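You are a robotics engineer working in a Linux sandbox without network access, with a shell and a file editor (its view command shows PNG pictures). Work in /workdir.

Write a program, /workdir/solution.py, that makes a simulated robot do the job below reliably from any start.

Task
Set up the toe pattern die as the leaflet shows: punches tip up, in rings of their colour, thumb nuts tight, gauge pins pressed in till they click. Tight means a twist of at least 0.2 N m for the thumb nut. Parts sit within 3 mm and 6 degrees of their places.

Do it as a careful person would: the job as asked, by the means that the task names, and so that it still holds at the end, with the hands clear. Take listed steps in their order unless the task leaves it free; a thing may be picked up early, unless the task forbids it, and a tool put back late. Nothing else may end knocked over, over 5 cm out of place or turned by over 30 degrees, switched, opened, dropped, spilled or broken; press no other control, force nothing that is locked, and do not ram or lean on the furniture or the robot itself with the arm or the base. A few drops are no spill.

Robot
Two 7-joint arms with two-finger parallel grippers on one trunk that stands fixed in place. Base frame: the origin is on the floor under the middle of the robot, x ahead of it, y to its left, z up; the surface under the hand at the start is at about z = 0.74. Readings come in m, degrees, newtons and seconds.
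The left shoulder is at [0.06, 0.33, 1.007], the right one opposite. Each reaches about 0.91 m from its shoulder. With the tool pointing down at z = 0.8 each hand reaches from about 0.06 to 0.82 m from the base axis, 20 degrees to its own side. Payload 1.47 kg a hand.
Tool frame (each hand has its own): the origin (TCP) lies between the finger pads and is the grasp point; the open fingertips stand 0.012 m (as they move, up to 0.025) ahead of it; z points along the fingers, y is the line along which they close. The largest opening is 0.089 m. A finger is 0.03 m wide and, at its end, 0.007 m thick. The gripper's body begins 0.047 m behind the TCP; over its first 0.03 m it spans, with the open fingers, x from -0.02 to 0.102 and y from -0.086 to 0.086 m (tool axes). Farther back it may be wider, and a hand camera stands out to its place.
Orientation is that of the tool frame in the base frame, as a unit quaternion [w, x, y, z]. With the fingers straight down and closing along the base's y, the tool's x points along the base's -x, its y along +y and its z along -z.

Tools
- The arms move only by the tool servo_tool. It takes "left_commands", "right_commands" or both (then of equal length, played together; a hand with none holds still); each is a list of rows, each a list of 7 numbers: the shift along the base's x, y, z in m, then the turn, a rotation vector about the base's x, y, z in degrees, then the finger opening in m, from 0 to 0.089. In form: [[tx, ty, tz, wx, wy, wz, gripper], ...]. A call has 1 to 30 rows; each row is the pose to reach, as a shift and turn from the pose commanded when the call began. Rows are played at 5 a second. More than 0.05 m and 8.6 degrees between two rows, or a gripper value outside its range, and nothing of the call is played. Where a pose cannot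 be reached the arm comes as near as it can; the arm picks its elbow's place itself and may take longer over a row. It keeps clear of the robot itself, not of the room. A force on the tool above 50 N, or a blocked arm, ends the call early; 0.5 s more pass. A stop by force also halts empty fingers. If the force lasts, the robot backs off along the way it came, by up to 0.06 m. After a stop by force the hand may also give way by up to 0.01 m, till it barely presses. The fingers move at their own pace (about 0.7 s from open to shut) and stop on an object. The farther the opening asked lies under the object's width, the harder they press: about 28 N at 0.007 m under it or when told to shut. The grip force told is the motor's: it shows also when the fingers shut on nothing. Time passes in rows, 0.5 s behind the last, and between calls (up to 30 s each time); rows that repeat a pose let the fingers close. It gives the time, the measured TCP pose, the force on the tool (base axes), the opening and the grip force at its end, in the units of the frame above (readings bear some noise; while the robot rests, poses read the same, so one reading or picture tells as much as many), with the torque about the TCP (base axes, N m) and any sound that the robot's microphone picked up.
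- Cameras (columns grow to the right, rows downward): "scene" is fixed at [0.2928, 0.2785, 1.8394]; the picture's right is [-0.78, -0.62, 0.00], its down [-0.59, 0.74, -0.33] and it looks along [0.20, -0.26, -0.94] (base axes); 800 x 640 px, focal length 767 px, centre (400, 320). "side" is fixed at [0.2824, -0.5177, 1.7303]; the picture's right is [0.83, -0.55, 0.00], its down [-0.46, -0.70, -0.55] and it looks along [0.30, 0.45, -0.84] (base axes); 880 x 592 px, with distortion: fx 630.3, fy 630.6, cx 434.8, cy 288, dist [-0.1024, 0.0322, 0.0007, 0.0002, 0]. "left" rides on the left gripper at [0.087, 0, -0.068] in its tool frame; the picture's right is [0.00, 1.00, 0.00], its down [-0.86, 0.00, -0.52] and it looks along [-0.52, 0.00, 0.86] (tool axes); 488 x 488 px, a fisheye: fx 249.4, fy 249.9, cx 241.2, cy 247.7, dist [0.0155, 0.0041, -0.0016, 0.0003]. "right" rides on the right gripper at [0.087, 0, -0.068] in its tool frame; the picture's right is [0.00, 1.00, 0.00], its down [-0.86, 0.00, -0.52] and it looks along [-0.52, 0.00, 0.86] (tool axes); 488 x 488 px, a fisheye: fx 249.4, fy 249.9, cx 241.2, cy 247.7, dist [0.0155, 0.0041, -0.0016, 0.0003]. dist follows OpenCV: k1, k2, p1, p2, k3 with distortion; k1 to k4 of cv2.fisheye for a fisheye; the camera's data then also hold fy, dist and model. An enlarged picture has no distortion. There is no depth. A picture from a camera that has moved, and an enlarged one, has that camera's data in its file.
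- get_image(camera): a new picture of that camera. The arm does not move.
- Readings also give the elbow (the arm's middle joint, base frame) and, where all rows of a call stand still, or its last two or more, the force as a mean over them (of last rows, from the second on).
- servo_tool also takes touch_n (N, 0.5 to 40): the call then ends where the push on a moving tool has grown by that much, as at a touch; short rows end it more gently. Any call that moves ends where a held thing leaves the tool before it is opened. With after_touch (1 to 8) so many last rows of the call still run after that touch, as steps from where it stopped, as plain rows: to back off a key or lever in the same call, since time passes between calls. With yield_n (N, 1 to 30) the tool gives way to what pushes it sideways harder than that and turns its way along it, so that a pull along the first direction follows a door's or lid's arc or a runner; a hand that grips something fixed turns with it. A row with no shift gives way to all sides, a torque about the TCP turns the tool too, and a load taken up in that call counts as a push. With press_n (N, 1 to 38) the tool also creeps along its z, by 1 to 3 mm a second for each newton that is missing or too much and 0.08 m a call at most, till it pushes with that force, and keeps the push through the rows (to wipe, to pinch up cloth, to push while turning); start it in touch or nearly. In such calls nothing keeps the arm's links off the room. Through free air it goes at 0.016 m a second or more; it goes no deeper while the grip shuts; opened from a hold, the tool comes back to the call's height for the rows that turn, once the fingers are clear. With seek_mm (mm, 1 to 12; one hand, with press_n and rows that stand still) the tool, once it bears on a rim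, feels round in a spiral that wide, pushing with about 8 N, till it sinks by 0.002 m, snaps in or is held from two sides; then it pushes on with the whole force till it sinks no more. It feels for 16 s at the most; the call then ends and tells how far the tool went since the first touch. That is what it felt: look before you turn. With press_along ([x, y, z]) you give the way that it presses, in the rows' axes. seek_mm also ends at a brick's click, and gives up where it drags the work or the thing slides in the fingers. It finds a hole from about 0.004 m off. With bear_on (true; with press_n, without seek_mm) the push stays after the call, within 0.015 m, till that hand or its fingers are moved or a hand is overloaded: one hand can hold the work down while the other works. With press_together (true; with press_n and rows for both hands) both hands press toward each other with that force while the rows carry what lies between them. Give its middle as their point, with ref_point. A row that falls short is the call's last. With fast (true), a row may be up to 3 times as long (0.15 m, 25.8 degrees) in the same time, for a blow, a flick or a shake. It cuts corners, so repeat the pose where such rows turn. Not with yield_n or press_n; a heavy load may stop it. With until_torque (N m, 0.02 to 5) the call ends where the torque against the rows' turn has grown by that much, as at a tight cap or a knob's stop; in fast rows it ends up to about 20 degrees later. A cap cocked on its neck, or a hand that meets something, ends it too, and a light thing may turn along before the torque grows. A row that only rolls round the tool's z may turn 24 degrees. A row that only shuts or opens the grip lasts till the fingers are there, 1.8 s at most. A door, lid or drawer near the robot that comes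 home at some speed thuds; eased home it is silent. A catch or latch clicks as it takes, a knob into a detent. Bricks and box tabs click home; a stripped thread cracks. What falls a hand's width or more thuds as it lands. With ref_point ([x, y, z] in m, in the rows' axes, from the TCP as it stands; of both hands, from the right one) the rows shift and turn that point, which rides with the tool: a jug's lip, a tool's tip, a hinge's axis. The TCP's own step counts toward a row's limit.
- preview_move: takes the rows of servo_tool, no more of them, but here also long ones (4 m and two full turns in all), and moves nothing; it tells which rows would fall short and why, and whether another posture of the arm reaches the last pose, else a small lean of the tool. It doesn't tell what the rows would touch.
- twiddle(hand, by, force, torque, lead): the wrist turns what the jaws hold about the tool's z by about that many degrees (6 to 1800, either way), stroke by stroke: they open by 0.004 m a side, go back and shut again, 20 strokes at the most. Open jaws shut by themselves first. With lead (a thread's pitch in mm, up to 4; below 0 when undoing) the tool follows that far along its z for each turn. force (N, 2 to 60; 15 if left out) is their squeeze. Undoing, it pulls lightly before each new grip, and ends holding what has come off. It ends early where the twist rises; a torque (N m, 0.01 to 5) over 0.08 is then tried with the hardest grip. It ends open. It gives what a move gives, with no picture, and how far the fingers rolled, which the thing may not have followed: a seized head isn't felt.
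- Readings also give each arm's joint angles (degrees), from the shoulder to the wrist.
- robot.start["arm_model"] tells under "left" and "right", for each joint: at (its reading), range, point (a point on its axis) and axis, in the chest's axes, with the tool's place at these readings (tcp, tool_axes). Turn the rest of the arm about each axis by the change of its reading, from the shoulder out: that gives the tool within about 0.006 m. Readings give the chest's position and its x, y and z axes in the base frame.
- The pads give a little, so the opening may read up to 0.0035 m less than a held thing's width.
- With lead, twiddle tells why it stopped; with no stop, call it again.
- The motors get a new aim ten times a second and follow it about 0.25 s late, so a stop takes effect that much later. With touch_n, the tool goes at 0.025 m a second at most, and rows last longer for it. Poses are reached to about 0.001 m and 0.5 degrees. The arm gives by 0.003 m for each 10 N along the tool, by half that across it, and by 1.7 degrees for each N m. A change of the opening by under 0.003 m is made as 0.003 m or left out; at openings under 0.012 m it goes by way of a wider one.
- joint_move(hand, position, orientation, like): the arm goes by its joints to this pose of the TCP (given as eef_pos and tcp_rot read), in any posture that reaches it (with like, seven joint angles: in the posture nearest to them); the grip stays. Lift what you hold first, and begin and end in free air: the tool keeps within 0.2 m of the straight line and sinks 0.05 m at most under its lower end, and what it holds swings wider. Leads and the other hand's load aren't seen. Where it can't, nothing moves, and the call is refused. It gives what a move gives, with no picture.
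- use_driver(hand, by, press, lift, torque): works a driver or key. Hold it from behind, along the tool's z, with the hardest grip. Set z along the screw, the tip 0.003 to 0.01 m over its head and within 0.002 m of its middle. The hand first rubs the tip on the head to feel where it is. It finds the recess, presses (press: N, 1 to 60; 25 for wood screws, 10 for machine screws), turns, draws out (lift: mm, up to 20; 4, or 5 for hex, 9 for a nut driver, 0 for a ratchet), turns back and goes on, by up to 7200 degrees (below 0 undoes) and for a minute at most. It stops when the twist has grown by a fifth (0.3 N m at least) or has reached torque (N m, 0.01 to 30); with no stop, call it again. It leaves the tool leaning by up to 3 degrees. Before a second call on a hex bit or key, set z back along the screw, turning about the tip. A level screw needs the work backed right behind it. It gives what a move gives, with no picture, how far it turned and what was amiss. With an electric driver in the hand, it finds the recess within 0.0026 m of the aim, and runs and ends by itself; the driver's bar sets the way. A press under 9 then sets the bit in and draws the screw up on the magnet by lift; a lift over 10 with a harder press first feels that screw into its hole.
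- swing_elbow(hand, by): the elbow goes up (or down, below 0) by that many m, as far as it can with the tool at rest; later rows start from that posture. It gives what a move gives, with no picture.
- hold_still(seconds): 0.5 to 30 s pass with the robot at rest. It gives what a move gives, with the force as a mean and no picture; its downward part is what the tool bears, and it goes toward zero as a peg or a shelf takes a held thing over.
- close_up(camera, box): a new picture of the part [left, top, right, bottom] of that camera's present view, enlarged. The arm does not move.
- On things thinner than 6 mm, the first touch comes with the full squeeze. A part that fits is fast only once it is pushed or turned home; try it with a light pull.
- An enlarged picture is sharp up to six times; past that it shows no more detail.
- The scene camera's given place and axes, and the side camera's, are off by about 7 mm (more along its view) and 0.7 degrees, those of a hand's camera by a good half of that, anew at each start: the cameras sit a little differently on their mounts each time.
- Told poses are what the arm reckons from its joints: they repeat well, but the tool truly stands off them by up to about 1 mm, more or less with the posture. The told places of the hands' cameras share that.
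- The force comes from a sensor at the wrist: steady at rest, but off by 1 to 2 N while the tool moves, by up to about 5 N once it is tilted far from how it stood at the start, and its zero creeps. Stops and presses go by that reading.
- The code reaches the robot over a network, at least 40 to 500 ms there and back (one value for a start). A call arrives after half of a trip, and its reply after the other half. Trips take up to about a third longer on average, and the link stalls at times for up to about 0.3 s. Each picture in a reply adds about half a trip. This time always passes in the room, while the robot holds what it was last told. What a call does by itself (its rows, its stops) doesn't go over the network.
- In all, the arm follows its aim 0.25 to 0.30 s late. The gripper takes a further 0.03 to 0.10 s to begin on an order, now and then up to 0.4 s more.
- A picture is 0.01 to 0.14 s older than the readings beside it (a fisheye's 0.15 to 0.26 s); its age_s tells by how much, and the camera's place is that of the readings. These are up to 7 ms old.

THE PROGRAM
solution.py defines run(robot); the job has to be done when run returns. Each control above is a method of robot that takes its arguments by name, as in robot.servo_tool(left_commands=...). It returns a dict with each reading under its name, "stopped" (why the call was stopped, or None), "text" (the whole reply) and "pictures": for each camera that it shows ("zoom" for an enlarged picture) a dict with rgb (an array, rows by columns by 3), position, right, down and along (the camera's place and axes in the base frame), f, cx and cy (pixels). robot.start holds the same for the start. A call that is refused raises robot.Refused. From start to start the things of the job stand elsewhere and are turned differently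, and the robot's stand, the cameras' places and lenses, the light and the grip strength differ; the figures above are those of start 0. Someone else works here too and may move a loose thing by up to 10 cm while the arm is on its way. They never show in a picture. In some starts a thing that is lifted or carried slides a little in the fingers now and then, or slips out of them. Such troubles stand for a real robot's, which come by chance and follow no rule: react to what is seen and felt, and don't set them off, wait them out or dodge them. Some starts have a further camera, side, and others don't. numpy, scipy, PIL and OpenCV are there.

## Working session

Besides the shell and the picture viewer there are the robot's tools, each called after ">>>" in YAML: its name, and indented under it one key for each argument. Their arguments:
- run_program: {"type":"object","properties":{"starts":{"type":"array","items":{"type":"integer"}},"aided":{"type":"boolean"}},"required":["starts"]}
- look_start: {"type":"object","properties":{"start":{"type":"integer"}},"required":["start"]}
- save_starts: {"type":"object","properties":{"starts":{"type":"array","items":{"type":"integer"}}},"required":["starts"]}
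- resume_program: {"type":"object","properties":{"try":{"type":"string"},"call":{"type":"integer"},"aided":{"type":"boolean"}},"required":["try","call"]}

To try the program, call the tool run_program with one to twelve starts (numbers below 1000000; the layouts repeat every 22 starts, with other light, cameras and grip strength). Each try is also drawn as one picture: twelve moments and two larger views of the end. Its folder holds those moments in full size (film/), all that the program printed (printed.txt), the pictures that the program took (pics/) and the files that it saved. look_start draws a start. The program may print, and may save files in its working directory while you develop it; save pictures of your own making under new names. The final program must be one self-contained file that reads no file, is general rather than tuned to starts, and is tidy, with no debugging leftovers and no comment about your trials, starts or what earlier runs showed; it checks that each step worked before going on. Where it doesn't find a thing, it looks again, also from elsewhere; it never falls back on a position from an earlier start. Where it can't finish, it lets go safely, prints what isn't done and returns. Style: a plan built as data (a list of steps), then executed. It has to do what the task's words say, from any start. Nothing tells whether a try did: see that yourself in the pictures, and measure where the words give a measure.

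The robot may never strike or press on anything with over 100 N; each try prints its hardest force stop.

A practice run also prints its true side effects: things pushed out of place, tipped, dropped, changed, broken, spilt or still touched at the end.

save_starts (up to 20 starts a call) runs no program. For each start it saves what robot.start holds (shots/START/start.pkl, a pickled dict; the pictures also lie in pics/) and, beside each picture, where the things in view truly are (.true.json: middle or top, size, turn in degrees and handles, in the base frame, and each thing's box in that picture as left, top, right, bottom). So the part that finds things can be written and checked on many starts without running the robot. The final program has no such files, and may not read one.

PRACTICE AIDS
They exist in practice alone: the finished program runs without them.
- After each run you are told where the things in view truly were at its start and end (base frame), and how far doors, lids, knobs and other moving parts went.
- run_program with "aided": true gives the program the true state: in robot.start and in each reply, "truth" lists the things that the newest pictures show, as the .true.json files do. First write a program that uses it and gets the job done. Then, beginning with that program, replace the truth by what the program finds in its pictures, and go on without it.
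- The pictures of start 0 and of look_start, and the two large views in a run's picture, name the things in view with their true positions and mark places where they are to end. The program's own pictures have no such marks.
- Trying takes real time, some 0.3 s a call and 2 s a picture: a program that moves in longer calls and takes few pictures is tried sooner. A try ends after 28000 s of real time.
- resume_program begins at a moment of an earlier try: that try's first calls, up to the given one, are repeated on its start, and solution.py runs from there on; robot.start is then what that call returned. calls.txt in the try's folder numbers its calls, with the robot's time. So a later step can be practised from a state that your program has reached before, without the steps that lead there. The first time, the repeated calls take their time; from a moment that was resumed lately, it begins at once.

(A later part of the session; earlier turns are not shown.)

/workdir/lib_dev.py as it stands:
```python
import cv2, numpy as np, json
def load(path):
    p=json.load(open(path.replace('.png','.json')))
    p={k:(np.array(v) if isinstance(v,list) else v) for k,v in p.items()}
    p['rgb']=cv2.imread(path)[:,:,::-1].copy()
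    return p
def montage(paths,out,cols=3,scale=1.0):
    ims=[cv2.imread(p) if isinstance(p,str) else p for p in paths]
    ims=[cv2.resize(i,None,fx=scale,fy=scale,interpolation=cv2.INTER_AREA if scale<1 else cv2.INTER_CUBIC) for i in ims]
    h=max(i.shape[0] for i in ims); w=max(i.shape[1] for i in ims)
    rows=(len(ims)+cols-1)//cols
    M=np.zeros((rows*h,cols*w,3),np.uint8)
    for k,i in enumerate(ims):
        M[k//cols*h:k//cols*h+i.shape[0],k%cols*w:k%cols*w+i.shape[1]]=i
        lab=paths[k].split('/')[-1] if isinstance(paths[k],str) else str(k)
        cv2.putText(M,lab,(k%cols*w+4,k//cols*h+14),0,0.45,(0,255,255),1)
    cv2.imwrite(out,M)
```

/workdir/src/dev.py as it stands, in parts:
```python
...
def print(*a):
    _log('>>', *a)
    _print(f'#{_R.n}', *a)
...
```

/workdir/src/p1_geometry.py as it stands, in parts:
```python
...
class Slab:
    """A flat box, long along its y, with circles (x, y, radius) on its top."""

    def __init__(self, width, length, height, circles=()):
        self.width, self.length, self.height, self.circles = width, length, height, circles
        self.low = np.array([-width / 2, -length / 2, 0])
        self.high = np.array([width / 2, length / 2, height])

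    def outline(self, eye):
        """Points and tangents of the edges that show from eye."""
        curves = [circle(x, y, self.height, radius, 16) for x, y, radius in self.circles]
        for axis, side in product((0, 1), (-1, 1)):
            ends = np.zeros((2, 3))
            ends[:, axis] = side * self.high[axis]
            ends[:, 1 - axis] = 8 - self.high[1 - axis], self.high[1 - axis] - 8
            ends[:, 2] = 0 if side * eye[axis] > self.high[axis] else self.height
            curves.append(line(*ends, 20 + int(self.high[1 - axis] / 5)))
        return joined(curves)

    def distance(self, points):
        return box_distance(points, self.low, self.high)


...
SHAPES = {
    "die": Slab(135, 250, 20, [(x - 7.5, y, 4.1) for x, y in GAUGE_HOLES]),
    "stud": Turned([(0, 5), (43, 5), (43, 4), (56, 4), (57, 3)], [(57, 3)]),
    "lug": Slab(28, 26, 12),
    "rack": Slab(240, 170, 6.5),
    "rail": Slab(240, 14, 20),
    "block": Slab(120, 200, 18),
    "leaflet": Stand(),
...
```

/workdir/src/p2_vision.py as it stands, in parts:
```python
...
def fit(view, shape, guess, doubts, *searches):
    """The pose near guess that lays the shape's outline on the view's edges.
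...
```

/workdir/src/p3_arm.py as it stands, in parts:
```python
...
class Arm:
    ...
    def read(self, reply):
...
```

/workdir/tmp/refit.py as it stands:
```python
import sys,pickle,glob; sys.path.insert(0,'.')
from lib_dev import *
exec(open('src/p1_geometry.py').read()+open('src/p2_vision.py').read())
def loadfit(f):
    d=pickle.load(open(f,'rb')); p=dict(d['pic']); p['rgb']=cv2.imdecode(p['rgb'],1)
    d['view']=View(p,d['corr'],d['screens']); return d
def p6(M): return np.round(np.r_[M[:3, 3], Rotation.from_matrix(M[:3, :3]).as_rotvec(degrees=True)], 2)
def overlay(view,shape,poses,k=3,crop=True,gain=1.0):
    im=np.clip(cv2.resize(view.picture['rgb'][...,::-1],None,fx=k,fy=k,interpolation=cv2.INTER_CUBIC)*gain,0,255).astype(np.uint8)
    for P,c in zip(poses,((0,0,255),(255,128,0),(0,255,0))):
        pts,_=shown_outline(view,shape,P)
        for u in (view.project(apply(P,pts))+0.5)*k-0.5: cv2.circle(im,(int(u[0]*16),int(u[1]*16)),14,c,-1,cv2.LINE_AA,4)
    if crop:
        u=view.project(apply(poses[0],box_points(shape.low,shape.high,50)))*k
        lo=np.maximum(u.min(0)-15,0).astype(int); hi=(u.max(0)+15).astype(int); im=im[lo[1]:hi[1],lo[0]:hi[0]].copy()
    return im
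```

>>> run_program:
  starts: [3,11,15,17,16,0]

```text
start 3: the program ran to its end; ended at 478 s after 264 calls; force stops 0; side effects: none; picture: runs/018_start3/film.png
truly, at the start (base frame, m): backing plate middle [0.754, 0.373, 0.762], turned -79.0 degrees; punch holder middle [0.842, 0.391, 0.769], turned -79.0 degrees; stripper plate middle [0.665, 0.356, 0.763], turned -79.0 degrees; large punch middle [0.565, -0.202, 0.765], turned -84.0 degrees; medium punch middle [0.518, -0.126, 0.765], turned -84.0 degrees; medium punch middle [0.569, -0.242, 0.765], turned -84.0 degrees; medium punch middle [0.601, -0.158, 0.765], turned -84.0 degrees; medium punch middle [0.533, -0.285, 0.765], turned -84.0 degrees; small punch middle [0.521, -0.166, 0.765], turned -84.0 degrees; small punch middle [0.525, -0.206, 0.765], turned -84.0 degrees; small punch middle [0.529, -0.246, 0.765], turned -84.0 degrees; small punch middle [0.557, -0.122, 0.765], turned -84.0 degrees; small punch middle [0.561, -0.162, 0.765], turned -84.0 degrees; small punch middle [0.573, -0.282, 0.765], turned -84.0 degrees; urethane spring middle [0.702, -0.385, 0.748], turned -83.0 degrees; urethane spring middle [0.627, -0.371, 0.748], turned -36.0 degrees
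truly, at the end (base frame, m): backing plate middle [0.667, 0.04, 0.762], turned -90.0 degrees; punch holder middle [0.666, 0.039, 0.773], turned -90.0 degrees; stripper plate middle [0.665, 0.356, 0.763], turned -79.0 degrees; large punch middle [0.667, 0.039, 0.784], turned -76.0 degrees; medium punch middle [0.686, 0.04, 0.784], turned -53.0 degrees; medium punch middle [0.667, 0.077, 0.784], turned -50.0 degrees; medium punch middle [0.601, -0.158, 0.765], turned -85.0 degrees; medium punch middle [0.648, 0.04, 0.784], turned -58.0 degrees; small punch middle [0.522, -0.166, 0.765], turned -85.0 degrees; small punch middle [0.525, -0.206, 0.765], turned -85.0 degrees; small punch middle [0.529, -0.246, 0.765], turned -85.0 degrees; small punch middle [0.558, -0.122, 0.765], turned -85.0 degrees; small punch middle [0.561, -0.162, 0.765], turned -85.0 degrees; small punch middle [0.573, -0.282, 0.765], turned -85.0 degrees; urethane spring middle [0.702, -0.385, 0.748], turned -83.0 degrees; urethane spring middle [0.627, -0.371, 0.748], turned -36.0 degrees
#157 Setback: no medium punch is in sight
#177 Setback: no medium punch is in sight
#198 Setback: no medium punch is in sight
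#219 Setback: no medium punch is in sight
#240 Setback: no medium punch is in sight
#260 Setback: no medium punch is in sight
#264 ENDED at step 6 t=478

start 11: the program ran to its end; ended at 470 s after 250 calls; force stops 0; side effects: none; picture: runs/018_start11/film.png
truly, at the start (base frame, m): backing plate middle [0.648, 0.322, 0.762], turned -102.0 degrees; punch holder middle [0.736, 0.303, 0.769], turned -102.0 degrees; stripper plate middle [0.56, 0.34, 0.763], turned -102.0 degrees; large punch middle [0.687, -0.299, 0.765], turned -100.0 degrees; medium punch middle [0.662, -0.213, 0.765], turned -100.0 degrees; medium punch middle [0.68, -0.339, 0.765], turned -100.0 degrees; medium punch middle [0.733, -0.267, 0.765], turned -100.0 degrees; medium punch middle [0.633, -0.371, 0.765], turned -100.0 degrees; small punch middle [0.655, -0.253, 0.765], turned -100.0 degrees; small punch middle [0.647, -0.292, 0.765], turned -100.0 degrees; small punch middle [0.64, -0.331, 0.765], turned -100.0 degrees; small punch middle [0.701, -0.221, 0.765], turned -100.0 degrees; small punch middle [0.694, -0.26, 0.765], turned -100.0 degrees; small punch middle [0.672, -0.378, 0.765], turned -100.0 degrees; urethane spring middle [0.599, 0.062, 0.748], turned 146.0 degrees; urethane spring middle [0.502, -0.207, 0.748], turned 93.0 degrees
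truly, at the end (base frame, m): backing plate middle [0.717, 0.04, 0.762], turned 90.0 degrees; punch holder middle [0.717, 0.039, 0.773], turned 90.0 degrees; stripper plate middle [0.56, 0.34, 0.763], turned -102.0 degrees; large punch middle [0.717, 0.04, 0.784], turned -76.0 degrees; medium punch middle [0.698, 0.039, 0.784], turned -89.0 degrees; medium punch middle [0.717, 0.078, 0.784], turned -74.0 degrees; medium punch middle [0.733, -0.267, 0.765], turned -100.0 degrees; medium punch middle [0.736, 0.04, 0.784], turned -79.0 degrees; small punch middle [0.655, -0.253, 0.765], turned -100.0 degrees; small punch middle [0.647, -0.292, 0.765], turned -100.0 degrees; small punch middle [0.64, -0.331, 0.765], turned -100.0 degrees; small punch middle [0.701, -0.221, 0.765], turned -100.0 degrees; small punch middle [0.694, -0.26, 0.765], turned -100.0 degrees; small punch middle [0.672, -0.378, 0.765], turned -100.0 degrees; urethane spring middle [0.599, 0.062, 0.748], turned 146.0 degrees; urethane spring middle [0.502, -0.207, 0.748], turned 93.0 degrees
#143 Setback: no medium punch is in sight
#162 Setback: no medium punch is in sight
#184 Setback: no medium punch is in sight
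#206 Setback: no medium punch is in sight
#227 Setback: no medium punch is in sight
#246 Setback: no medium punch is in sight
#250 ENDED at step 6 t=469

start 15: the program ran to its end; ended at 1311 s after 528 calls; force stops 0; side effects: none; picture: runs/018_start15/film.png
truly, at the start (base frame, m): backing plate middle [0.646, 0.291, 0.762], turned -82.0 degrees; punch holder middle [0.735, 0.303, 0.769], turned -82.0 degrees; stripper plate middle [0.557, 0.279, 0.763], turned -82.0 degrees; large punch middle [0.582, -0.321, 0.765], turned -77.0 degrees; medium punch middle [0.525, -0.252, 0.765], turned -77.0 degrees; medium punch middle [0.592, -0.36, 0.765], turned -77.0 degrees; medium punch middle [0.612, -0.273, 0.765], turned -77.0 degrees; medium punch middle [0.562, -0.408, 0.765], turned -77.0 degrees; small punch middle [0.534, -0.291, 0.765], turned -77.0 degrees; small punch middle [0.543, -0.33, 0.765], turned -77.0 degrees; small punch middle [0.553, -0.369, 0.765], turned -77.0 degrees; small punch middle [0.564, -0.243, 0.765], turned -77.0 degrees; small punch middle [0.573, -0.282, 0.765], turned -77.0 degrees; small punch middle [0.601, -0.399, 0.765], turned -77.0 degrees; urethane spring middle [0.927, -0.384, 0.748], turned 128.0 degrees; urethane spring middle [0.756, -0.124, 0.748], turned -179.0 degrees
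truly, at the end (base frame, m): backing plate middle [0.667, -0.01, 0.762], turned -90.0 degrees; punch holder middle [0.668, -0.011, 0.773], turned -90.0 degrees; stripper plate middle [0.667, -0.01, 0.801], turned -90.0 degrees; large punch middle [0.667, -0.01, 0.784], turned -46.0 degrees; medium punch middle [0.686, -0.01, 0.784], turned -56.0 degrees; medium punch middle [0.648, -0.011, 0.784], turned -42.0 degrees; medium punch middle [0.667, -0.048, 0.784], turned -47.0 degrees; medium punch middle [0.667, 0.027, 0.784], turned -48.0 degrees; small punch middle [0.668, -0.068, 0.784], turned 16.0 degrees; small punch middle [0.667, 0.046, 0.784], turned 14.0 degrees; small punch middle [0.681, 0.009, 0.784], turned -45.0 degrees; small punch middle [0.681, -0.03, 0.784], turned -14.0 degrees; small punch middle [0.654, 0.009, 0.784], turned 1.0 degrees; small punch middle [0.654, -0.031, 0.784], turned -49.0 degrees; urethane spring middle [0.667, -0.092, 0.79], turned -171.0 degrees; urethane spring middle [0.667, 0.072, 0.79], turned -134.0 degrees
#139 Setback: no medium punch is in sight
#380 Setback: the right arm fell short of its aim
#406 Setback: the right arm fell short of its aim
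#439 Setback: the gauge pin stands too high
#469 Setback: the gauge pin stands too high
#496 Setback: the gauge pin stands too high
#524 Setback: the gauge pin stands too high
#528 ENDED at step 18 t=1310

start 17: the program ran to its end; ended at 423 s after 244 calls; force stops 0; side effects: none; picture: runs/018_start17/film.png
truly, at the start (base frame, m): backing plate middle [0.639, 0.312, 0.762], turned -86.0 degrees; punch holder middle [0.729, 0.318, 0.769], turned -86.0 degrees; stripper plate middle [0.55, 0.306, 0.763], turned -86.0 degrees; large punch middle [0.708, -0.317, 0.765], turned -80.0 degrees; medium punch middle [0.655, -0.245, 0.765], turned -80.0 degrees; medium punch middle [0.715, -0.356, 0.765], turned -80.0 degrees; medium punch middle [0.741, -0.271, 0.765], turned -80.0 degrees; medium punch middle [0.682, -0.402, 0.765], turned -80.0 degrees; small punch middle [0.662, -0.284, 0.765], turned -80.0 degrees; small punch middle [0.669, -0.323, 0.765], turned -80.0 degrees; small punch middle [0.675, -0.363, 0.765], turned -80.0 degrees; small punch middle [0.695, -0.238, 0.765], turned -80.0 degrees; small punch middle [0.701, -0.277, 0.765], turned -80.0 degrees; small punch middle [0.721, -0.396, 0.765], turned -80.0 degrees; urethane spring middle [0.815, 0.018, 0.748], turned -14.0 degrees; urethane spring middle [0.826, -0.315, 0.748], turned 56.0 degrees
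truly, at the end (base frame, m): backing plate middle [0.717, -0.01, 0.762], turned -90.0 degrees; punch holder middle [0.717, -0.009, 0.773], turned -90.0 degrees; stripper plate middle [0.55, 0.306, 0.763], turned -86.0 degrees; large punch middle [0.717, -0.009, 0.784], turned -46.0 degrees; medium punch middle [0.736, -0.009, 0.784], turned -76.0 degrees; medium punch middle [0.718, 0.029, 0.784], turned -46.0 degrees; medium punch middle [0.741, -0.271, 0.765], turned -80.0 degrees; medium punch middle [0.698, -0.009, 0.784], turned -61.0 degrees; small punch middle [0.662, -0.284, 0.765], turned -80.0 degrees; small punch middle [0.669, -0.323, 0.765], turned -80.0 degrees; small punch middle [0.675, -0.363, 0.765], turned -80.0 degrees; small punch middle [0.695, -0.238, 0.765], turned -80.0 degrees; small punch middle [0.701, -0.277, 0.765], turned -80.0 degrees; small punch middle [0.722, -0.396, 0.765], turned -80.0 degrees; urethane spring middle [0.815, 0.018, 0.748], turned -14.0 degrees; urethane spring middle [0.826, -0.315, 0.748], turned 56.0 degrees
#138 Setback: no medium punch is in sight
#157 Setback: no medium punch is in sight
#179 Setback: no medium punch is in sight
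#200 Setback: no medium punch is in sight
#221 Setback: no medium punch is in sight
#240 Setback: no medium punch is in sight
#244 ENDED at step 6 t=423

start 16: the program ran to its end; ended at 955 s after 552 calls; force stops 0; side effects: none; picture: runs/018_start16/film.png
truly, at the start (base frame, m): backing plate middle [0.669, 0.2, 0.762], turned -78.0 degrees; punch holder middle [0.757, 0.219, 0.769], turned -78.0 degrees; stripper plate middle [0.581, 0.181, 0.763], turned -78.0 degrees; large punch middle [0.53, -0.419, 0.765], turned -109.0 degrees; medium punch middle [0.517, -0.33, 0.765], turned -109.0 degrees; medium punch middle [0.517, -0.456, 0.765], turned -109.0 degrees; medium punch middle [0.58, -0.393, 0.765], turned -109.0 degrees; medium punch middle [0.466, -0.482, 0.765], turned -109.0 degrees; small punch middle [0.504, -0.368, 0.765], turned -109.0 degrees; small punch middle [0.492, -0.406, 0.765], turned -109.0 degrees; small punch middle [0.479, -0.444, 0.765], turned -109.0 degrees; small punch middle [0.555, -0.343, 0.765], turned -109.0 degrees; small punch middle [0.542, -0.381, 0.765], turned -109.0 degrees; small punch middle [0.504, -0.494, 0.765], turned -109.0 degrees; urethane spring middle [0.779, -0.117, 0.748], turned -31.0 degrees; urethane spring middle [0.717, -0.611, 0.748], turned 141.0 degrees
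truly, at the end (base frame, m): backing plate middle [0.666, -0.111, 0.762], turned -90.0 degrees; punch holder middle [0.668, -0.109, 0.773], turned -90.0 degrees; stripper plate middle [0.581, 0.181, 0.763], turned -78.0 degrees; large punch middle [0.667, -0.11, 0.784], turned -89.0 degrees; medium punch middle [0.648, -0.11, 0.784], turned -84.0 degrees; medium punch middle [0.668, -0.072, 0.784], turned -56.0 degrees; medium punch middle [0.667, -0.148, 0.784], turned -84.0 degrees; medium punch middle [0.686, -0.11, 0.784], turned -79.0 degrees; small punch middle [0.667, -0.053, 0.784], turned -11.0 degrees; small punch middle [0.667, -0.167, 0.784], turned -11.0 degrees; small punch middle [0.523, -0.343, 0.762], turned 10.0 degrees; small punch middle [0.654, -0.089, 0.784], turned -29.0 degrees; small punch middle [0.682, -0.13, 0.784], turned -28.0 degrees; small punch middle [0.681, -0.09, 0.784], turned -50.0 degrees; urethane spring middle [0.779, -0.117, 0.748], turned -31.0 degrees; urethane spring middle [0.717, -0.611, 0.748], turned 141.0 degrees
#171 Setback: the small punch slipped out of the fingers
#286 Setback: no small punch is in sight
#347 Setback: no small punch is in sight
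#396 Setback: no small punch is in sight
#445 Setback: no small punch is in sight
#487 Setback: no small punch is in sight
#548 Setback: no small punch is in sight
#552 ENDED at step 12 t=955

start 0: the program ran to its end; ended at 486 s after 243 calls; force stops 0; side effects: none; picture: runs/018_start0/film.png
truly, at the start (base frame, m): backing plate middle [0.619, 0.324, 0.762], turned -63.0 degrees; punch holder middle [0.699, 0.365, 0.769], turned -63.0 degrees; stripper plate middle [0.539, 0.283, 0.763], turned -63.0 degrees; large punch middle [0.57, -0.307, 0.765], turned -90.0 degrees; medium punch middle [0.53, -0.227, 0.765], turned -90.0 degrees; medium punch middle [0.57, -0.347, 0.765], turned -90.0 degrees; medium punch middle [0.61, -0.267, 0.765], turned -90.0 degrees; medium punch middle [0.53, -0.387, 0.765], turned -90.0 degrees; small punch middle [0.53, -0.267, 0.765], turned -90.0 degrees; small punch middle [0.53, -0.307, 0.765], turned -90.0 degrees; small punch middle [0.53, -0.347, 0.765], turned -90.0 degrees; small punch middle [0.57, -0.227, 0.765], turned -90.0 degrees; small punch middle [0.57, -0.267, 0.765], turned -90.0 degrees; small punch middle [0.57, -0.387, 0.765], turned -90.0 degrees; urethane spring middle [0.72, 0.017, 0.748], turned 61.0 degrees; urethane spring middle [0.685, -0.157, 0.748], turned 120.0 degrees
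truly, at the end (base frame, m): backing plate middle [0.617, -0.01, 0.762], turned -90.0 degrees; punch holder middle [0.616, -0.011, 0.773], turned -90.0 degrees; stripper plate middle [0.539, 0.283, 0.763], turned -63.0 degrees; large punch middle [0.617, -0.01, 0.784], turned -55.0 degrees; medium punch middle [0.636, -0.01, 0.784], turned -74.0 degrees; medium punch middle [0.616, 0.028, 0.784], turned -49.0 degrees; medium punch middle [0.61, -0.267, 0.765], turned -90.0 degrees; medium punch middle [0.598, -0.01, 0.784], turned -65.0 degrees; small punch middle [0.53, -0.267, 0.765], turned -90.0 degrees; small punch middle [0.53, -0.307, 0.765], turned -90.0 degrees; small punch middle [0.53, -0.347, 0.765], turned -90.0 degrees; small punch middle [0.57, -0.227, 0.765], turned -90.0 degrees; small punch middle [0.57, -0.267, 0.765], turned -90.0 degrees; small punch middle [0.57, -0.387, 0.765], turned -90.0 degrees; urethane spring middle [0.72, 0.017, 0.748], turned 61.0 degrees; urethane spring middle [0.685, -0.157, 0.748], turned 120.0 degrees
#137 Setback: no medium punch is in sight
#156 Setback: no medium punch is in sight
#177 Setback: no medium punch is in sight
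#199 Setback: no medium punch is in sight
#220 Setback: no medium punch is in sight
#239 Setback: no medium punch is in sight
#243 ENDED at step 6 t=486
```

```bash
cd /workdir; grep -E "f003[0-9].*(block|punch|pin)" runs/018_start0/log.txt | cut -c1-100 | head -20; grep -nE "choose|Setback" runs/018_start0/log.txt | cut -c1-120 | head -12; python3 - <<'E'
import glob
from lib_dev import *
fs=[sorted(glob.glob(f'runs/018_start{s}/f003*_block.jpg'))[-1] for s in (0,3,11,17)]
montage(fs,'tmp/a.png',2,1.3)
E
```

```text
    f0033_051_block sup 0.88/144 at [570.95, -306.73, 740.41] yaw 0.08 d [-0.34, -0.83, 0.41, -0.07,
    f0033_052_medium_punch sup 0.85/130 at [531.4, -386.6, 744.92] yaw 0.08 d [0.33, 0.18, -0.08, 0.
    f0033_053_small_punch sup 0.82/137 at [531.39, -346.8, 744.95] yaw 0.09 d [0.38, -0.01, -0.05, -
    f0033_054_small_punch sup 0.71/136 at [531.85, -306.9, 744.97] yaw 0.09 d [0.9, -0.12, -0.03, -0
    f0033_055_small_punch sup 0.79/137 at [531.43, -267.01, 744.97] yaw 0.09 d [0.54, -0.23, -0.03, 
    f0033_056_medium_punch sup 0.87/128 at [531.23, -227.12, 744.91] yaw 0.09 d [0.4, -0.33, -0.09, 
    f0033_057_small_punch sup 0.76/139 at [571.52, -386.6, 744.95] yaw 0.09 d [0.46, 0.12, -0.05, -0
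    f0033_058_medium_punch sup 0.82/132 at [571.58, -346.61, 744.92] yaw 0.08 d [0.57, 0.11, -0.08, 
    f0033_059_large_punch sup 0.80/126 at [571.29, -306.88, 744.9] yaw 0.09 d [0.35, -0.15, -0.1, -0
    f0033_060_small_punch sup 0.66/142 at [571.18, -266.67, 744.94] yaw 0.08 d [0.29, 0.05, -0.06, 0
    f0033_061_small_punch sup 0.54/139 at [571.24, -227.4, 744.94] yaw 0.09 d [0.41, -0.67, -0.06, -
    f0033_062_gauge_pin sup 0.91/108 at [610.0, -387.71, 744.76] yaw 0.08 d [-1.07, -1.04, -0.24, -0
    f0033_063_small_punch sup 0.38/147 at [610.35, -344.79, 744.99] yaw 0.09 d [-0.65, 1.87, -0.01, 
    f0033_064_small_punch sup 0.37/144 at [612.35, -307.63, 744.96] yaw 0.08 d [1.41, -0.97, -0.04, 
    f0033_065_medium_punch sup 0.87/141 at [611.11, -266.98, 744.91] yaw 0.09 d [0.22, -0.31, -0.09,
    f0033_066_gauge_pin sup 0.60/108 at [609.92, -225.47, 744.68] yaw 0.09 d [-0.91, 1.2, -0.32, 0.6
144:  -- choose backing plate at [619.1, 324.5, 760.0] left att [-63.0, -0.0, 0.0] cost 10.3  cpu 0.1
175:  -- choose punch holder at [698.7, 365.5, 760.0] left att [-63.0, -0.0, 0.0] cost 6.3  cpu 0.0
206:  -- choose large punch at [570.9, -306.7, 745.0] right att [0.0, -0.0, -0.0] cost 2.6  cpu 0.1
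241:  -- choose medium punch at [531.0, -227.5, 745.0] right att [15.0, -0.0, -0.0] cost 3.5  cpu 0.4
273:  -- choose medium punch at [530.9, -387.2, 745.0] right att [0.0, -0.0, -0.0] cost 3.6  cpu 0.5
305:  -- choose medium punch at [571.3, -346.8, 745.0] right att [0.0, -0.0, -0.0] cost 2.7  cpu 0.0
337:  -- choose medium punch at [610.9, -267.0, 745.0] right att [0.0, -0.0, -0.0] cost 3.0  cpu 0.0
358:>> Setback: no medium punch is in sight
440:  -- choose medium punch at [610.7, -266.9, 745.0] right att [0.0, -0.0, -0.0] cost 3.0  cpu 0.0
461:>> Setback: no medium punch is in sight
548:  -- choose medium punch at [610.7, -266.7, 745.0] right att [0.0, -0.0, -0.0] cost 3.0  cpu 0.0
569:>> Setback: no medium punch is in sight
```

View /workdir/tmp/a.png

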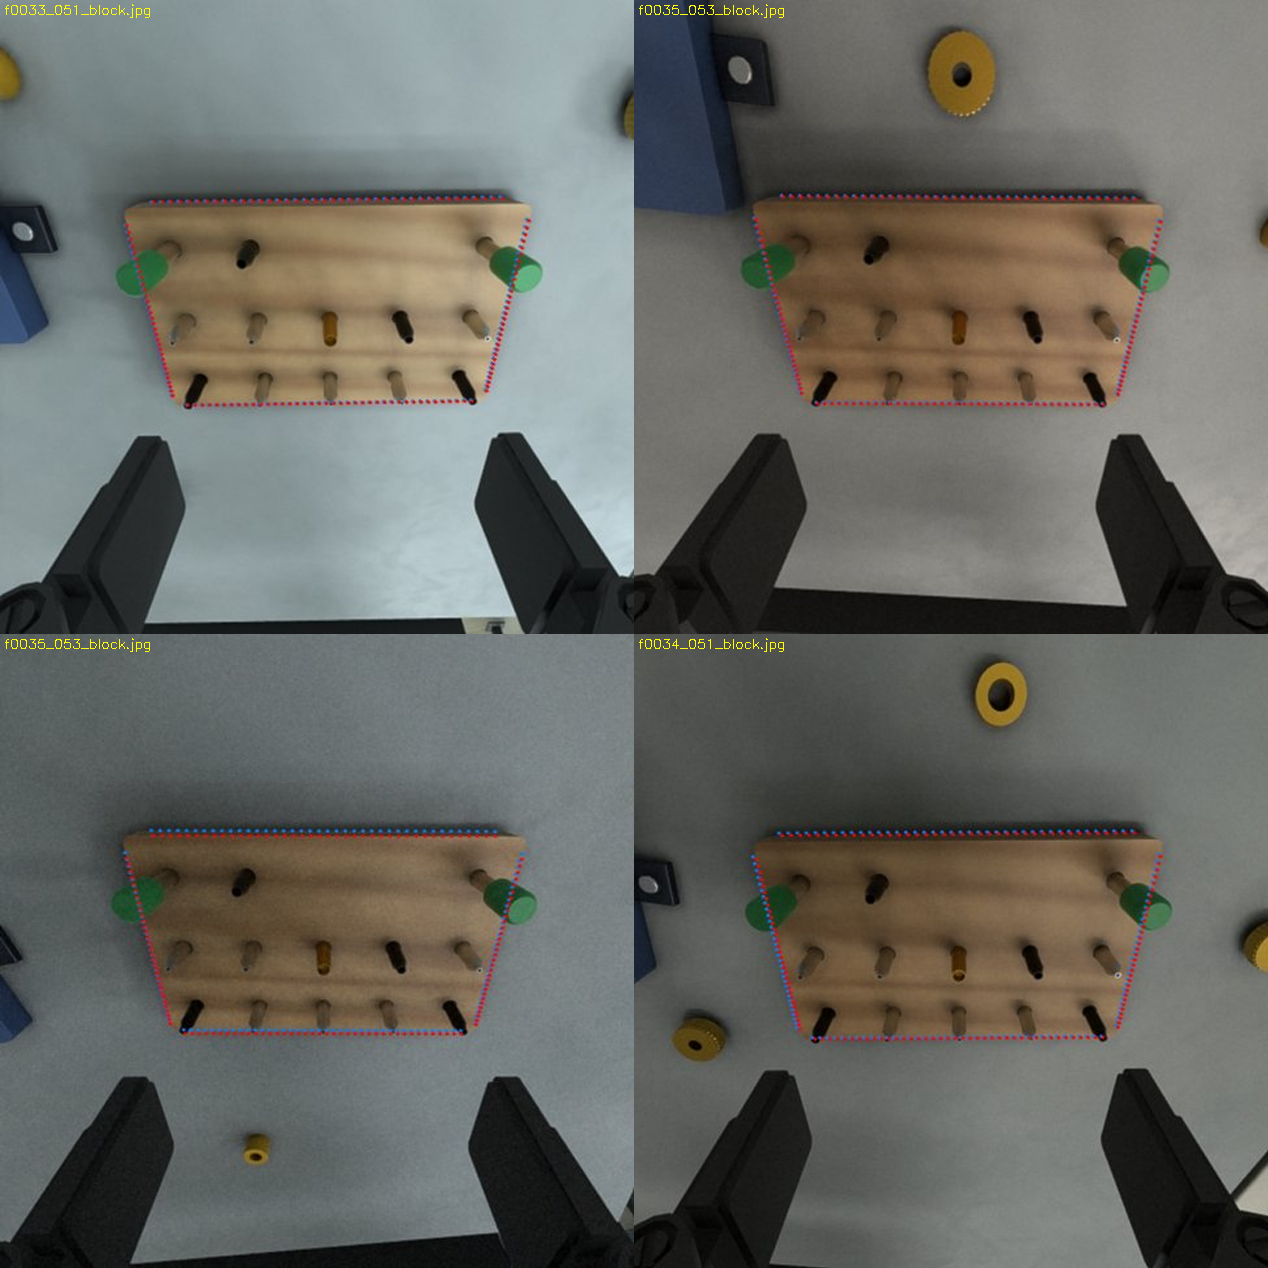

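```bash
cd /workdir && sed -n 337,358p runs/018_start0/log.txt | cut -c1-170; ls runs/018_start0/f01[23]*.jpg | tail -14 | xargs -n1 basename | tr '\n' ' '; python3 - <<'E'
import glob
from lib_dev import *
fs=sorted(glob.glob('runs/018_start0/f013*_medium_punch.jpg'))[-3:]+sorted(glob.glob('runs/018_start0/f013*_block.jpg'))[-1:]
montage(fs,'tmp/a.png',4,0.8)
E
```

```text
  -- choose medium punch at [610.9, -267.0, 745.0] right att [0.0, -0.0, -0.0] cost 3.0  cpu 0.0
  #131 t294 servo r 11  p[610.4, -267.4, 837.9] g19.9 F[0.0, -0.5, -0.4] j[-19, 27, 29, 106, -16, 50, 17] ey-0.36 
      aim err [-0.3, -0.2, -0.1, 0.1, 0.2, 0.1]
  #132 close_up {'camera': 'right', 'box': [100, 190, 458, 391]}
    f0132_103_block sup 0.68/125 at [575.04, -306.95, 740.26] yaw 0.21 d [4.03, 0.14, 0.26, 0.09, 0.05, 0.12]
  #133 close_up {'camera': 'right', 'box': [214, 207, 261, 283]}
    f0133_104_large_punch sup 0.41/126 at [612.49, -266.67, 745.12] yaw 0.21 d [-2.4, 0.14, 0.12, 0.03, 0.05, 0.0]
    f0133_105_medium_punch sup 0.28/130 at [612.56, -266.7, 745.12] yaw 0.21 d [-2.33, 0.11, 0.12, -0.18, 0.07, 0.0]
    f0133_106_small_punch sup 0.31/138 at [612.03, -266.67, 745.15] yaw 0.21 d [-2.86, 0.14, 0.15, -0.02, 0.03, 0.0]
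  #134 t297 servo r 10  p[612.1, -269.5, 863.6] g19.9 F[0.1, -0.8, -0.3] j[-27, 27, 38, 104, -20, 55, -20] ey-0.38 
      aim err [0.1, 0.2, 0.4, 0.0, -0.1, 0.1]
  #135 close_up {'camera': 'right', 'box': [212, 190, 266, 265]}
    f0135_107_large_punch sup 0.33/127 at [612.28, -265.26, 745.05] yaw 0.21 d [-2.61, 1.55, 0.05, 0.05, 0.1, 0.0]
    f0135_108_medium_punch sup 0.36/135 at [613.16, -264.45, 744.99] yaw 0.21 d [-1.73, 2.36, -0.01, 0.18, 0.12, -0.0]
    f0135_109_small_punch sup 0.27/143 at [613.88, -266.79, 745.04] yaw 0.21 d [-1.01, 0.01, 0.04, -0.02, 0.02, -0.0]
  #136 t302 servo r 15  p[611.8, -264.3, 862.6] g19.9 F[0.3, -0.6, -0.4] j[-13, 24, 23, 105, -11, 52, 54] ey-0.35 
      aim err [0.3, 0.1, -0.3, 0.0, -0.2, 0.2]
  #137 close_up {'camera': 'right', 'box': [212, 189, 266, 266]}
    f0137_110_large_punch sup 0.34/127 at [612.66, -268.04, 745.03] yaw 0.21 d [-2.24, -1.23, 0.03, -0.02, 0.09, 0.0]
    f0137_111_medium_punch sup 0.47/135 at [611.47, -267.08, 745.13] yaw 0.21 d [-3.43, -0.26, 0.13, -0.03, 0.01, 0.0]
    f0137_112_small_punch sup 0.29/141 at [612.3, -267.79, 745.06] yaw 0.21 d [-2.6, -0.98, 0.06, -0.14, 0.1, 0.0]
>> Setback: no medium punch is in sight
f0123_100_medium_punch.jpg f0124_101_punch_holder.jpg f0130_102_medium_punch.jpg f0132_103_block.jpg f0133_104_large_punch.jpg f0133_105_medium_punch.jpg f0133_106_small_punch.jpg f0135_107_large_punch.jpg f0135_108_medium_punch.jpg f0135_109_small_punch.jpg f0137_110_large_punch.jpg f0137_111_medium_punch.jpg f0137_112_small_punch.jpg 
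```

View /workdir/tmp/a.png

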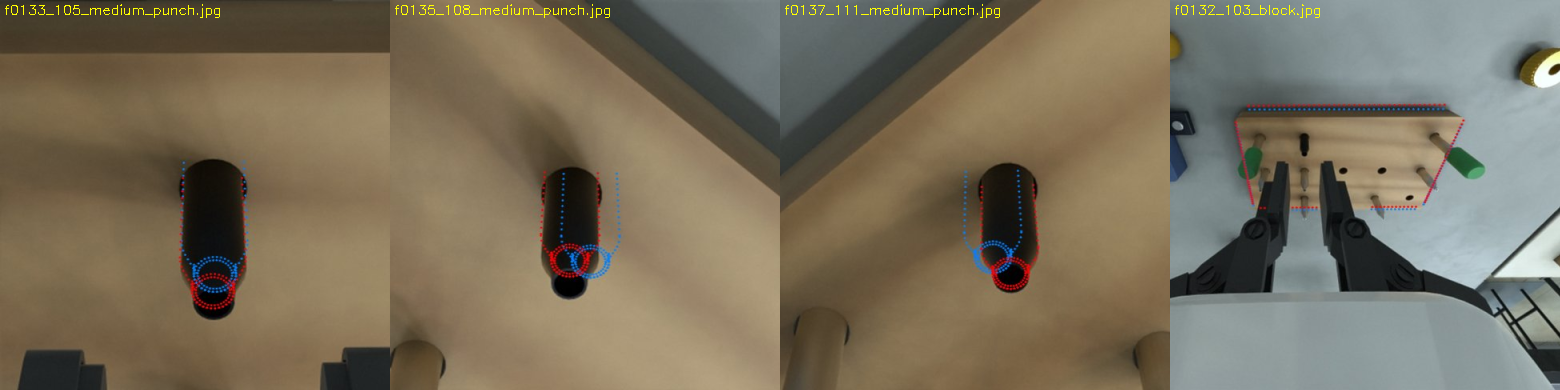

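```bash
cd /workdir && python3 - <<'E'
s=open('src/p1_geometry.py').read()
s=s.replace('''    """A flat box, long along its y, with circles (x, y, radius) on its top."""

    def __init__(self, width, length, height, circles=()):
        self.width, self.length, self.height, self.circles = width, length, height, circles
''','''    """A flat box, long along its y, with circles (x, y, radius) on its top. Dim sides merge with its shadow."""

    def __init__(self, width, length, height, circles=(), dim_sides=False):
        self.width, self.length, self.height, self.circles = width, length, height, circles
        self.dim_sides = dim_sides
''')
s=s.replace("ends[:, 2] = 0 if side * eye[axis] > self.high[axis] else self.height","ends[:, 2] = 0 if side * eye[axis] > self.high[axis] and not self.dim_sides else self.height")
s=s.replace('"block": Slab(120, 200, 18),','"block": Slab(120, 200, 18, dim_sides=True),')
open('src/p1_geometry.py','w').write(s)
E
cat > tmp/r8.py <<'E'
exec(open('tmp/refit.py').read())
for s in (0,3,11,15,16,17):
    out=[]
    for f in sorted(glob.glob(f'runs/018_start{s}/f*_block.pkl'))[:22]:
        d=loadfit(f)
        if d['searches'][0][0]!=8 and d['out'][1]<0.7: continue
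        o=fit(d['view'],SHAPES['block'],d['guess'],d['doubts'],*d['searches'])
        out.append(f"{o.pose[0,3]:.1f},{o.pose[1,3]:.1f}({o.support:.2f}|{d['out'][0][0,3]:.1f})")
    print(s,' '.join(out[:11]))
E
python3 tmp/r8.py; n=$(grep -n "slipped" runs/018_start16/log.txt | head -1 | cut -d: -f1); sed -n "$((n-22)),$((n+3))p" runs/018_start16/log.txt | grep -v "aim err" | cut -c1-330
```

```text
0 571.0,-305.9(0.95|571.3) 571.0,-282.5(0.65|571.2) 571.0,-306.7(0.88|570.9) 571.2,-307.4(0.81|571.1) 570.8,-306.7(0.91|570.8) 571.3,-306.8(0.94|571.3) 571.1,-307.1(0.89|571.0) 570.8,-306.8(0.84|575.0) 570.8,-306.0(0.94|571.1) 570.9,-307.0(0.91|570.8) 570.6,-306.9(0.85|574.9)
3 564.1,-201.6(0.95|564.6) 564.2,-202.2(0.88|564.2) 564.2,-202.7(0.86|564.3) 565.6,-201.3(0.88|565.6) 564.4,-202.3(0.92|564.4) 564.5,-202.4(0.76|564.6) 564.8,-202.5(0.90|569.2) 564.5,-201.9(0.93|564.9) 564.4,-202.5(0.90|564.4) 564.4,-202.8(0.92|568.9) 564.6,-202.2(0.98|564.6)
11 684.9,-298.5(0.92|685.4) 685.4,-299.1(0.87|682.9) 684.5,-299.7(0.87|684.5) 684.5,-298.9(0.96|684.5) 685.6,-299.3(0.99|685.6) 684.5,-299.3(0.87|684.5) 685.5,-299.8(0.97|680.9) 685.0,-298.6(0.94|685.4) 685.4,-299.5(0.91|682.9) 685.3,-299.7(0.94|681.0) 686.0,-299.7(0.92|688.2)
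15 583.8,-320.8(0.92|584.5) 583.3,-321.5(0.87|583.2) 583.5,-321.5(0.85|583.4) 583.3,-321.4(0.90|583.3) 583.6,-321.6(0.95|583.6) 583.6,-321.9(0.93|583.4) 583.4,-321.6(0.83|588.5) 584.1,-321.4(0.96|584.8) 583.6,-321.6(0.91|583.5) 583.5,-321.4(0.82|584.9) 583.5,-321.5(0.88|583.4)
16 529.6,-416.9(0.93|529.6) 529.0,-417.9(0.90|526.7) 528.9,-418.4(0.88|527.1) 529.5,-418.4(0.95|529.5) 528.6,-418.3(0.92|528.6) 529.3,-418.1(0.87|526.9) 529.1,-417.9(0.92|531.0) 528.9,-418.2(0.94|528.9) 529.1,-418.5(0.91|529.1) 529.9,-416.6(0.93|529.9) 528.9,-417.7(0.95|526.6)
17 710.4,-316.5(0.93|710.9) 710.1,-317.9(0.88|710.0) 710.2,-317.4(0.72|709.5) 710.1,-317.7(0.95|710.1) 709.7,-318.0(0.93|709.7) 710.3,-317.9(0.79|709.6) 710.7,-317.9(0.84|716.2) 710.2,-316.1(0.92|710.8) 710.0,-317.9(0.88|709.9) 710.1,-317.5(0.88|703.0) 710.8,-316.6(0.92|712.4)
  #162 t305 servo r 4  p[666.0, -50.4, 859.1] g12.8 F[-0.3, -0.3, -0.2] j[-2, 59, 53, 62, -46, 79, -44] ey-0.30 
  #163 close_up {'camera': 'right', 'box': [189, 179, 300, 319]}
    f0163_116_small_punch sup 0.92/127 at [665.82, -52.52, 763.69] yaw 74.73 d [-0.31, 0.58, -0.31, -0.1, -0.09, -0.0]
==== state 8 at call 163, real 330 s, cpu 29 s
  -- choose small punch at [478.2, -443.2, 745.0] right att [-19.0, -0.0, -0.0] cost 6.7  cpu 1.3
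  #164 t311 servo r 18  p[478.5, -443.2, 838.3] g19.8 F[0.0, -0.3, -0.2] j[-75, 9, 60, 134, -12, 41, 13] ey-0.39 
  #165 close_up {'camera': 'right', 'box': [30, 43, 411, 332]}
    f0165_117_block sup 0.90/144 at [529.06, -418.55, 739.93] yaw -18.84 d [0.21, -0.26, -0.07, -0.12, -0.01, 0.03]
  #166 close_up {'camera': 'right', 'box': [215, 211, 263, 289]}
    f0166_118_large_punch sup 0.36/126 at [480.45, -444.09, 744.85] yaw -18.84 d [2.24, 0.14, -0.15, -0.16, 0.03, 0.0]
    f0166_119_medium_punch sup 0.45/130 at [479.66, -443.85, 744.85] yaw -18.84 d [1.42, 0.11, -0.15, -0.06, 0.03, 0.0]
    f0166_120_small_punch sup 0.93/138 at [478.54, -443.42, 744.98] yaw -18.84 d [0.21, 0.15, -0.02, 0.02, -0.08, 0.0]
  #167 t312 servo r 1  p[479.6, -443.4, 815.0] g19.8 F[0.0, 0.0, 0.0] j[-71, 14, 56, 134, -19, 38, 18] ey-0.41 
  #168 t314 servo r 6 {'touch_n': 5} p[478.5, -443.5, 792.9] g19.8 F[-0.2, -0.2, 0.0] j[-68, 17, 52, 135, -24, 35, 21] ey-0.43 
  #169 t316 servo r 3  p[478.5, -443.5, 792.9] g8.0 F[-0.1, -0.3, 0.1] j[-68, 17, 52, 135, -24, 35, 21] ey-0.43 
  #170 t317 servo r 3  p[478.7, -443.1, 814.8] g8.0 F[-0.3, -0.4, -0.5] j[-71, 14, 55, 134, -18, 38, 17] ey-0.41 
  #171 t320 servo r 21  p[556.1, -328.7, 895.7] g0.0 F[0.0, -0.1, -0.4] j[-60, 21, 65, 116, -23, 56, -9] ey-0.42 ['stopped in row 9 (right hand): the held thing left the tool; the commanded pose is now the measured one']
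>> Setback: the small punch slipped out of the fingers
  #172 t321 servo l 3  p[490.2, 160.6, 1040.1] g89.0 F[-0.1, 0.2, -0.5] j[-41, -44, 56, 134, 39, 46, -5] ey0.17 
  #173 t322 servo r 3  p[556.0, -328.7, 895.7] g3.8 F[0.0, -0.2, -0.2] j[-60, 21, 65, 116, -23, 56, -9] ey-0.42 
  #174 t326 servo r 12  p[460.1, -429.5, 1040.1] g89.0 F[0.6, 0.0, -0.8] j[-59, -41, 34, 143, 47, 52, -50] ey-0.17 
```

```bash
cd /workdir && n=$(grep -n "fell short" runs/018_start15/log.txt | head -1 | cut -d: -f1); sed -n "$((n-9)),$((n+1))p" runs/018_start15/log.txt | cut -c1-420; echo; n=$(grep -n "too high" runs/018_start15/log.txt | head -1 | cut -d: -f1); sed -n "$((n-42)),$((n))p" runs/018_start15/log.txt | grep -v "aim err" | cut -c1-200
```

```text
    f0375_235_gauge_pin sup 0.91/104 at [603.24, -234.31, 744.65] yaw 13.45 d [-0.32, 0.19, -0.35, 0.09, 0.45, 0.0]
  #376 t1057 servo r 1  p[601.0, -234.6, 837.7] g29.9 F[0.2, -0.3, 0.4] j[120, -60, -97, 117, -76, 59, 41] ey-0.53 
      aim err [0.0, 0.4, 0.6, 0.1, 0.2, 0.1]
  #377 t1059 servo r 6 {'touch_n': 5} p[601.5, -235.0, 815.1] g29.9 F[0.1, -0.2, 0.3] j[121, -61, -100, 117, -78, 57, 43] ey-0.53 
  #378 t1061 servo r 3  p[601.4, -234.9, 815.2] g13.9 F[0.1, 0.0, 0.6] j[121, -61, -100, 117, -78, 57, 43] ey-0.53 
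  #379 t1062 servo r 3  p[600.8, -235.2, 837.5] g13.9 F[0.3, -0.3, 0.0] j[120, -59, -98, 117, -75, 58, 41] ey-0.53 
      aim err [-0.2, -0.2, 0.4, 0.1, 0.2, 0.0]
  #380 t1066 servo r 18  p[712.2, 13.3, 918.4] g13.9 F[0.3, -0.5, -0.1] j[175, -74, -93, 56, -81, 82, 24] ey-0.30 ['right hand out of reach, approached as far as the arm can: row 13 (row 13: joint 1 at its end (1 is at the shoulder); short by 0.022 m and 1.0 degrees)']
      aim err [0.0, 0.0, 0.0, 0.0, 0.0, 0.0]
>> Setback: the right arm fell short of its aim
  #381 t1067 servo l 3  p[490.3, 259.3, 1039.8] g88.7 F[-0.1, 0.0, -0.1] j[16, -28, -5, 143, -13, 36, 20] ey0.36 

      spring [668.0, 71.3, 782.0] yaw 44.9 placed
      spring [667.8, -92.7, 782.0] yaw 59.9 placed
      stripper plate [667.9, -10.7, 798.0] yaw -0.1 placed
      thumb nut [668.0, 71.3, 804.0] yaw -0.1 placed
      thumb nut [667.8, -92.7, 804.0] yaw -0.1 placed
      leaflet [839.6, 11.2, 740.0] yaw 0.1 
      block [583.4, -321.5, 740.0] yaw 13.4 
      small punch [563.0, -408.6, 745.0] yaw 13.4 
      small punch [553.7, -369.7, 745.0] yaw 13.4 
      gauge pin [525.9, -253.0, 745.0] yaw 13.4 
      small punch [592.6, -360.4, 745.0] yaw 13.4 
      small punch [583.4, -321.5, 745.0] yaw 13.4 
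      small punch [574.1, -282.6, 745.0] yaw 13.4 
      gauge pin [640.8, -390.1, 745.0] yaw 13.4 
  -- choose gauge pin at [525.9, -253.0, 745.0] right att [13.0, 15.0, -0.0] cost 10.0  cpu 0.1
  #425 t1138 servo r 7  p[522.9, -253.5, 860.4] g29.6 F[0.4, -0.2, 0.3] j[105, -79, -80, 133, -86, 79, 47] ey-0.59 
  #426 close_up {'camera': 'right', 'box': [177, 94, 458, 328]}
    f0426_298_block sup 0.93/144 at [583.51, -321.39, 739.58] yaw 13.38 d [0.18, 0.07, -0.42, 0.08, 0.06, -0.03]
  #427 close_up {'camera': 'right', 'box': [203, 233, 259, 314]}
    f0427_299_gauge_pin sup 0.92/104 at [526.26, -252.73, 744.74] yaw 13.38 d [0.18, 0.04, -0.26, 0.03, 0.43, 0.0]
  #428 t1140 servo r 1  p[524.5, -253.7, 836.9] g29.6 F[0.3, -0.2, -0.3] j[106, -79, -84, 133, -89, 77, 47] ey-0.59 
  #429 t1142 servo r 6 {'touch_n': 5} p[524.2, -254.2, 815.0] g29.6 F[0.1, -0.2, 0.3] j[106, -80, -87, 133, -92, 75, 48] ey-0.59 
  #430 t1144 servo r 3  p[524.1, -254.1, 814.9] g13.9 F[0.2, -0.1, 0.2] j[106, -80, -87, 133, -92, 75, 48] ey-0.59 
  #431 t1145 servo r 3  p[523.9, -254.0, 836.7] g13.9 F[-0.1, -0.1, -0.1] j[106, -79, -84, 133, -89, 76, 47] ey-0.59 
  #432 t1151 servo r 20  p[720.6, 32.5, 855.0] g13.9 F[0.2, -0.2, 0.1] j[46, 60, -36, 55, 36, 58, -15] ey-0.15 
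  #433 close_up {'camera': 'right', 'box': [153, 231, 300, 397]}
    f0433_300_gauge_pin sup 0.89/126 at [722.53, 33.2, 784.03] yaw 29.53 d [-0.65, -0.07, -0.82, 0.82, -0.16, 0.0]
  #434 close_up {'camera': 'right', 'box': [88, 172, 408, 419]}
    f0434_301_die sup 0.98/124 at [675.33, -10.47, 740.23] yaw -0.09 d [-0.09, 0.26, 0.23, 0.04, 0.1, -0.01]
  -- let_down target [722.93, 34.45, 752.67] drop 0.0 att [29.9, 14.8, -0.7] hold [-16.17, 0.08, 69.13, -177.67, 0.09, -23.16]
  #435 t1154 servo r 5  p[720.7, 34.0, 835.2] g13.9 F[0.0, -0.2, -0.2] j[46, 62, -35, 55, 36, 56, -15] ey-0.15 
  #436 t1156 servo r 6 {'touch_n': 6} p[720.5, 34.7, 827.1] g13.9 F[-1.3, -1.1, 4.9] j[47, 63, -37, 55, 38, 56, -16] ey-0.14 
  #437 t1158 servo r 3  p[720.4, 34.7, 827.2] g21.8 F[0.2, -0.4, 0.4] j[47, 63, -37, 55, 38, 56, -16] ey-0.14 
  #438 t1160 servo r 4  p[720.7, 34.0, 868.7] g21.8 F[-0.1, -0.3, 0.3] j[47, 60, -38, 54, 37, 60, -15] ey-0.15 
  #439 close_up {'camera': 'right', 'box': [193, 227, 271, 327]}
    f0439_302_gauge_pin sup 0.84/135 at [723.32, 34.84, 758.66] yaw 29.92 d [0.61, 0.38, 6.16, -0.06, 0.03, -0.0]
>> Setback: the gauge pin stands too high
```

```bash
cd /workdir && n=$(grep -n "too high" runs/018_start15/log.txt | head -1 | cut -d: -f1); sed -n "$((n+1)),\$p" runs/018_start15/log.txt | grep -E -A12 "let_down" | grep -v "aim err\|close_up\|servo l" | cut -c1-170 | head -36; python3 - <<'E'
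import glob
from lib_dev import *
fs=[sorted(glob.glob(f'runs/018_start15/f0{n}_*pin.jpg'))[-1] for n in (433,439,469,524)]
montage(fs,'tmp/a.png',4,0.8)
E
grep -iE "twid" runs/018_start15/log.txt | cut -c1-500
```

```text
  -- let_down target [721.02, 34.27, 752.14] drop 0.0 att [-29.4, 7.2, -0.7] hold [-8.17, -0.45, 70.61, -152.04, 87.71, -9.12]
    f0469_335_gauge_pin sup 0.82/120 at [721.33, 34.6, 758.19] yaw 29.92 d [-1.24, 1.17, 5.69, 0.77, 0.49, 0.0]
>> Setback: the gauge pin stands too high
--
  -- let_down target [721.26, 34.14, 752.06] drop 0.0 att [-29.3, 6.5, -0.3] hold [-6.73, 0.07, 70.83, -152.74, 87.92, -8.64]
    f0496_362_gauge_pin sup 0.83/120 at [721.36, 34.6, 758.15] yaw 29.92 d [-1.21, 1.15, 5.65, 0.8, 0.4, 0.0]
>> Setback: the gauge pin stands too high
--
  -- let_down target [721.22, 34.37, 752.13] drop 0.0 att [-29.5, 6.6, -0.1] hold [-7.73, -0.0, 70.67, -152.71, 88.13, -8.93]
    f0524_395_gauge_pin sup 0.82/120 at [721.19, 34.57, 758.31] yaw 29.93 d [-1.38, 1.21, 5.81, 1.12, 0.66, -0.0]
>> Setback: the gauge pin stands too high
  #344 t750 twidd l 0 {'hand': 'left', 'by': 1800, 'torque': 0.35, 'lead': 1.25} p[667.0, 71.6, 838.0] g41.1 F[0.3, -0.3, -0.4] j[-1, 52, 39, 71, -33, 67, -163] ey0.30 ['fingers rolled: 1080.0', 'strokes: 7']
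  #345 t810 twidd l 0 {'hand': 'left', 'by': 1800, 'torque': 0.35, 'lead': 1.25} p[667.0, 71.5, 834.3] g41.1 F[-0.1, 0.2, -0.3] j[0, 51, 36, 72, -30, 65, -165] ey0.30 ['fingers rolled: 900.0', 'strokes: 6']
  #346 t843 twidd l 0 {'hand': 'left', 'by': 1800, 'torque': 0.35, 'lead': 1.25} p[667.5, 71.4, 833.6] g41.1 F[0.2, 0.1, -0.7] j[22, 45, 0, 72, 0, 61, 20] ey0.23 ['fingers rolled: 196.0', 'strokes: 4', 'stopped: the twist at the wrist rose to the torque asked for']
  #368 t941 twidd r 0 {'hand': 'right', 'by': 1800, 'torque': 0.35, 'lead': 1.25} p[667.0, -91.7, 837.7] g41.1 F[0.1, -0.3, 0.0] j[167, -59, -121, 72, -50, 74, 154] ey-0.34 ['fingers rolled: 1030.0', 'strokes: 7']
  #369 t1012 twidd r 0 {'hand': 'right', 'by': 1800, 'torque': 0.35, 'lead': 1.25} p[666.6, -92.1, 835.0] g41.1 F[0.2, -0.1, 0.3] j[166, -61, -119, 72, -52, 75, 155] ey-0.35 ['fingers rolled: 1080.0', 'strokes: 7']
  #370 t1049 twidd r 0 {'hand': 'right', 'by': 1800, 'torque': 0.35, 'lead': 1.25} p[667.9, -92.3, 834.1] g41.1 F[0.1, -0.2, 0.4] j[163, -66, -111, 72, -60, 79, 81] ey-0.36 ['fingers rolled: 282.0', 'strokes: 4', 'stopped: the twist at the wrist rose to the torque asked for']
```

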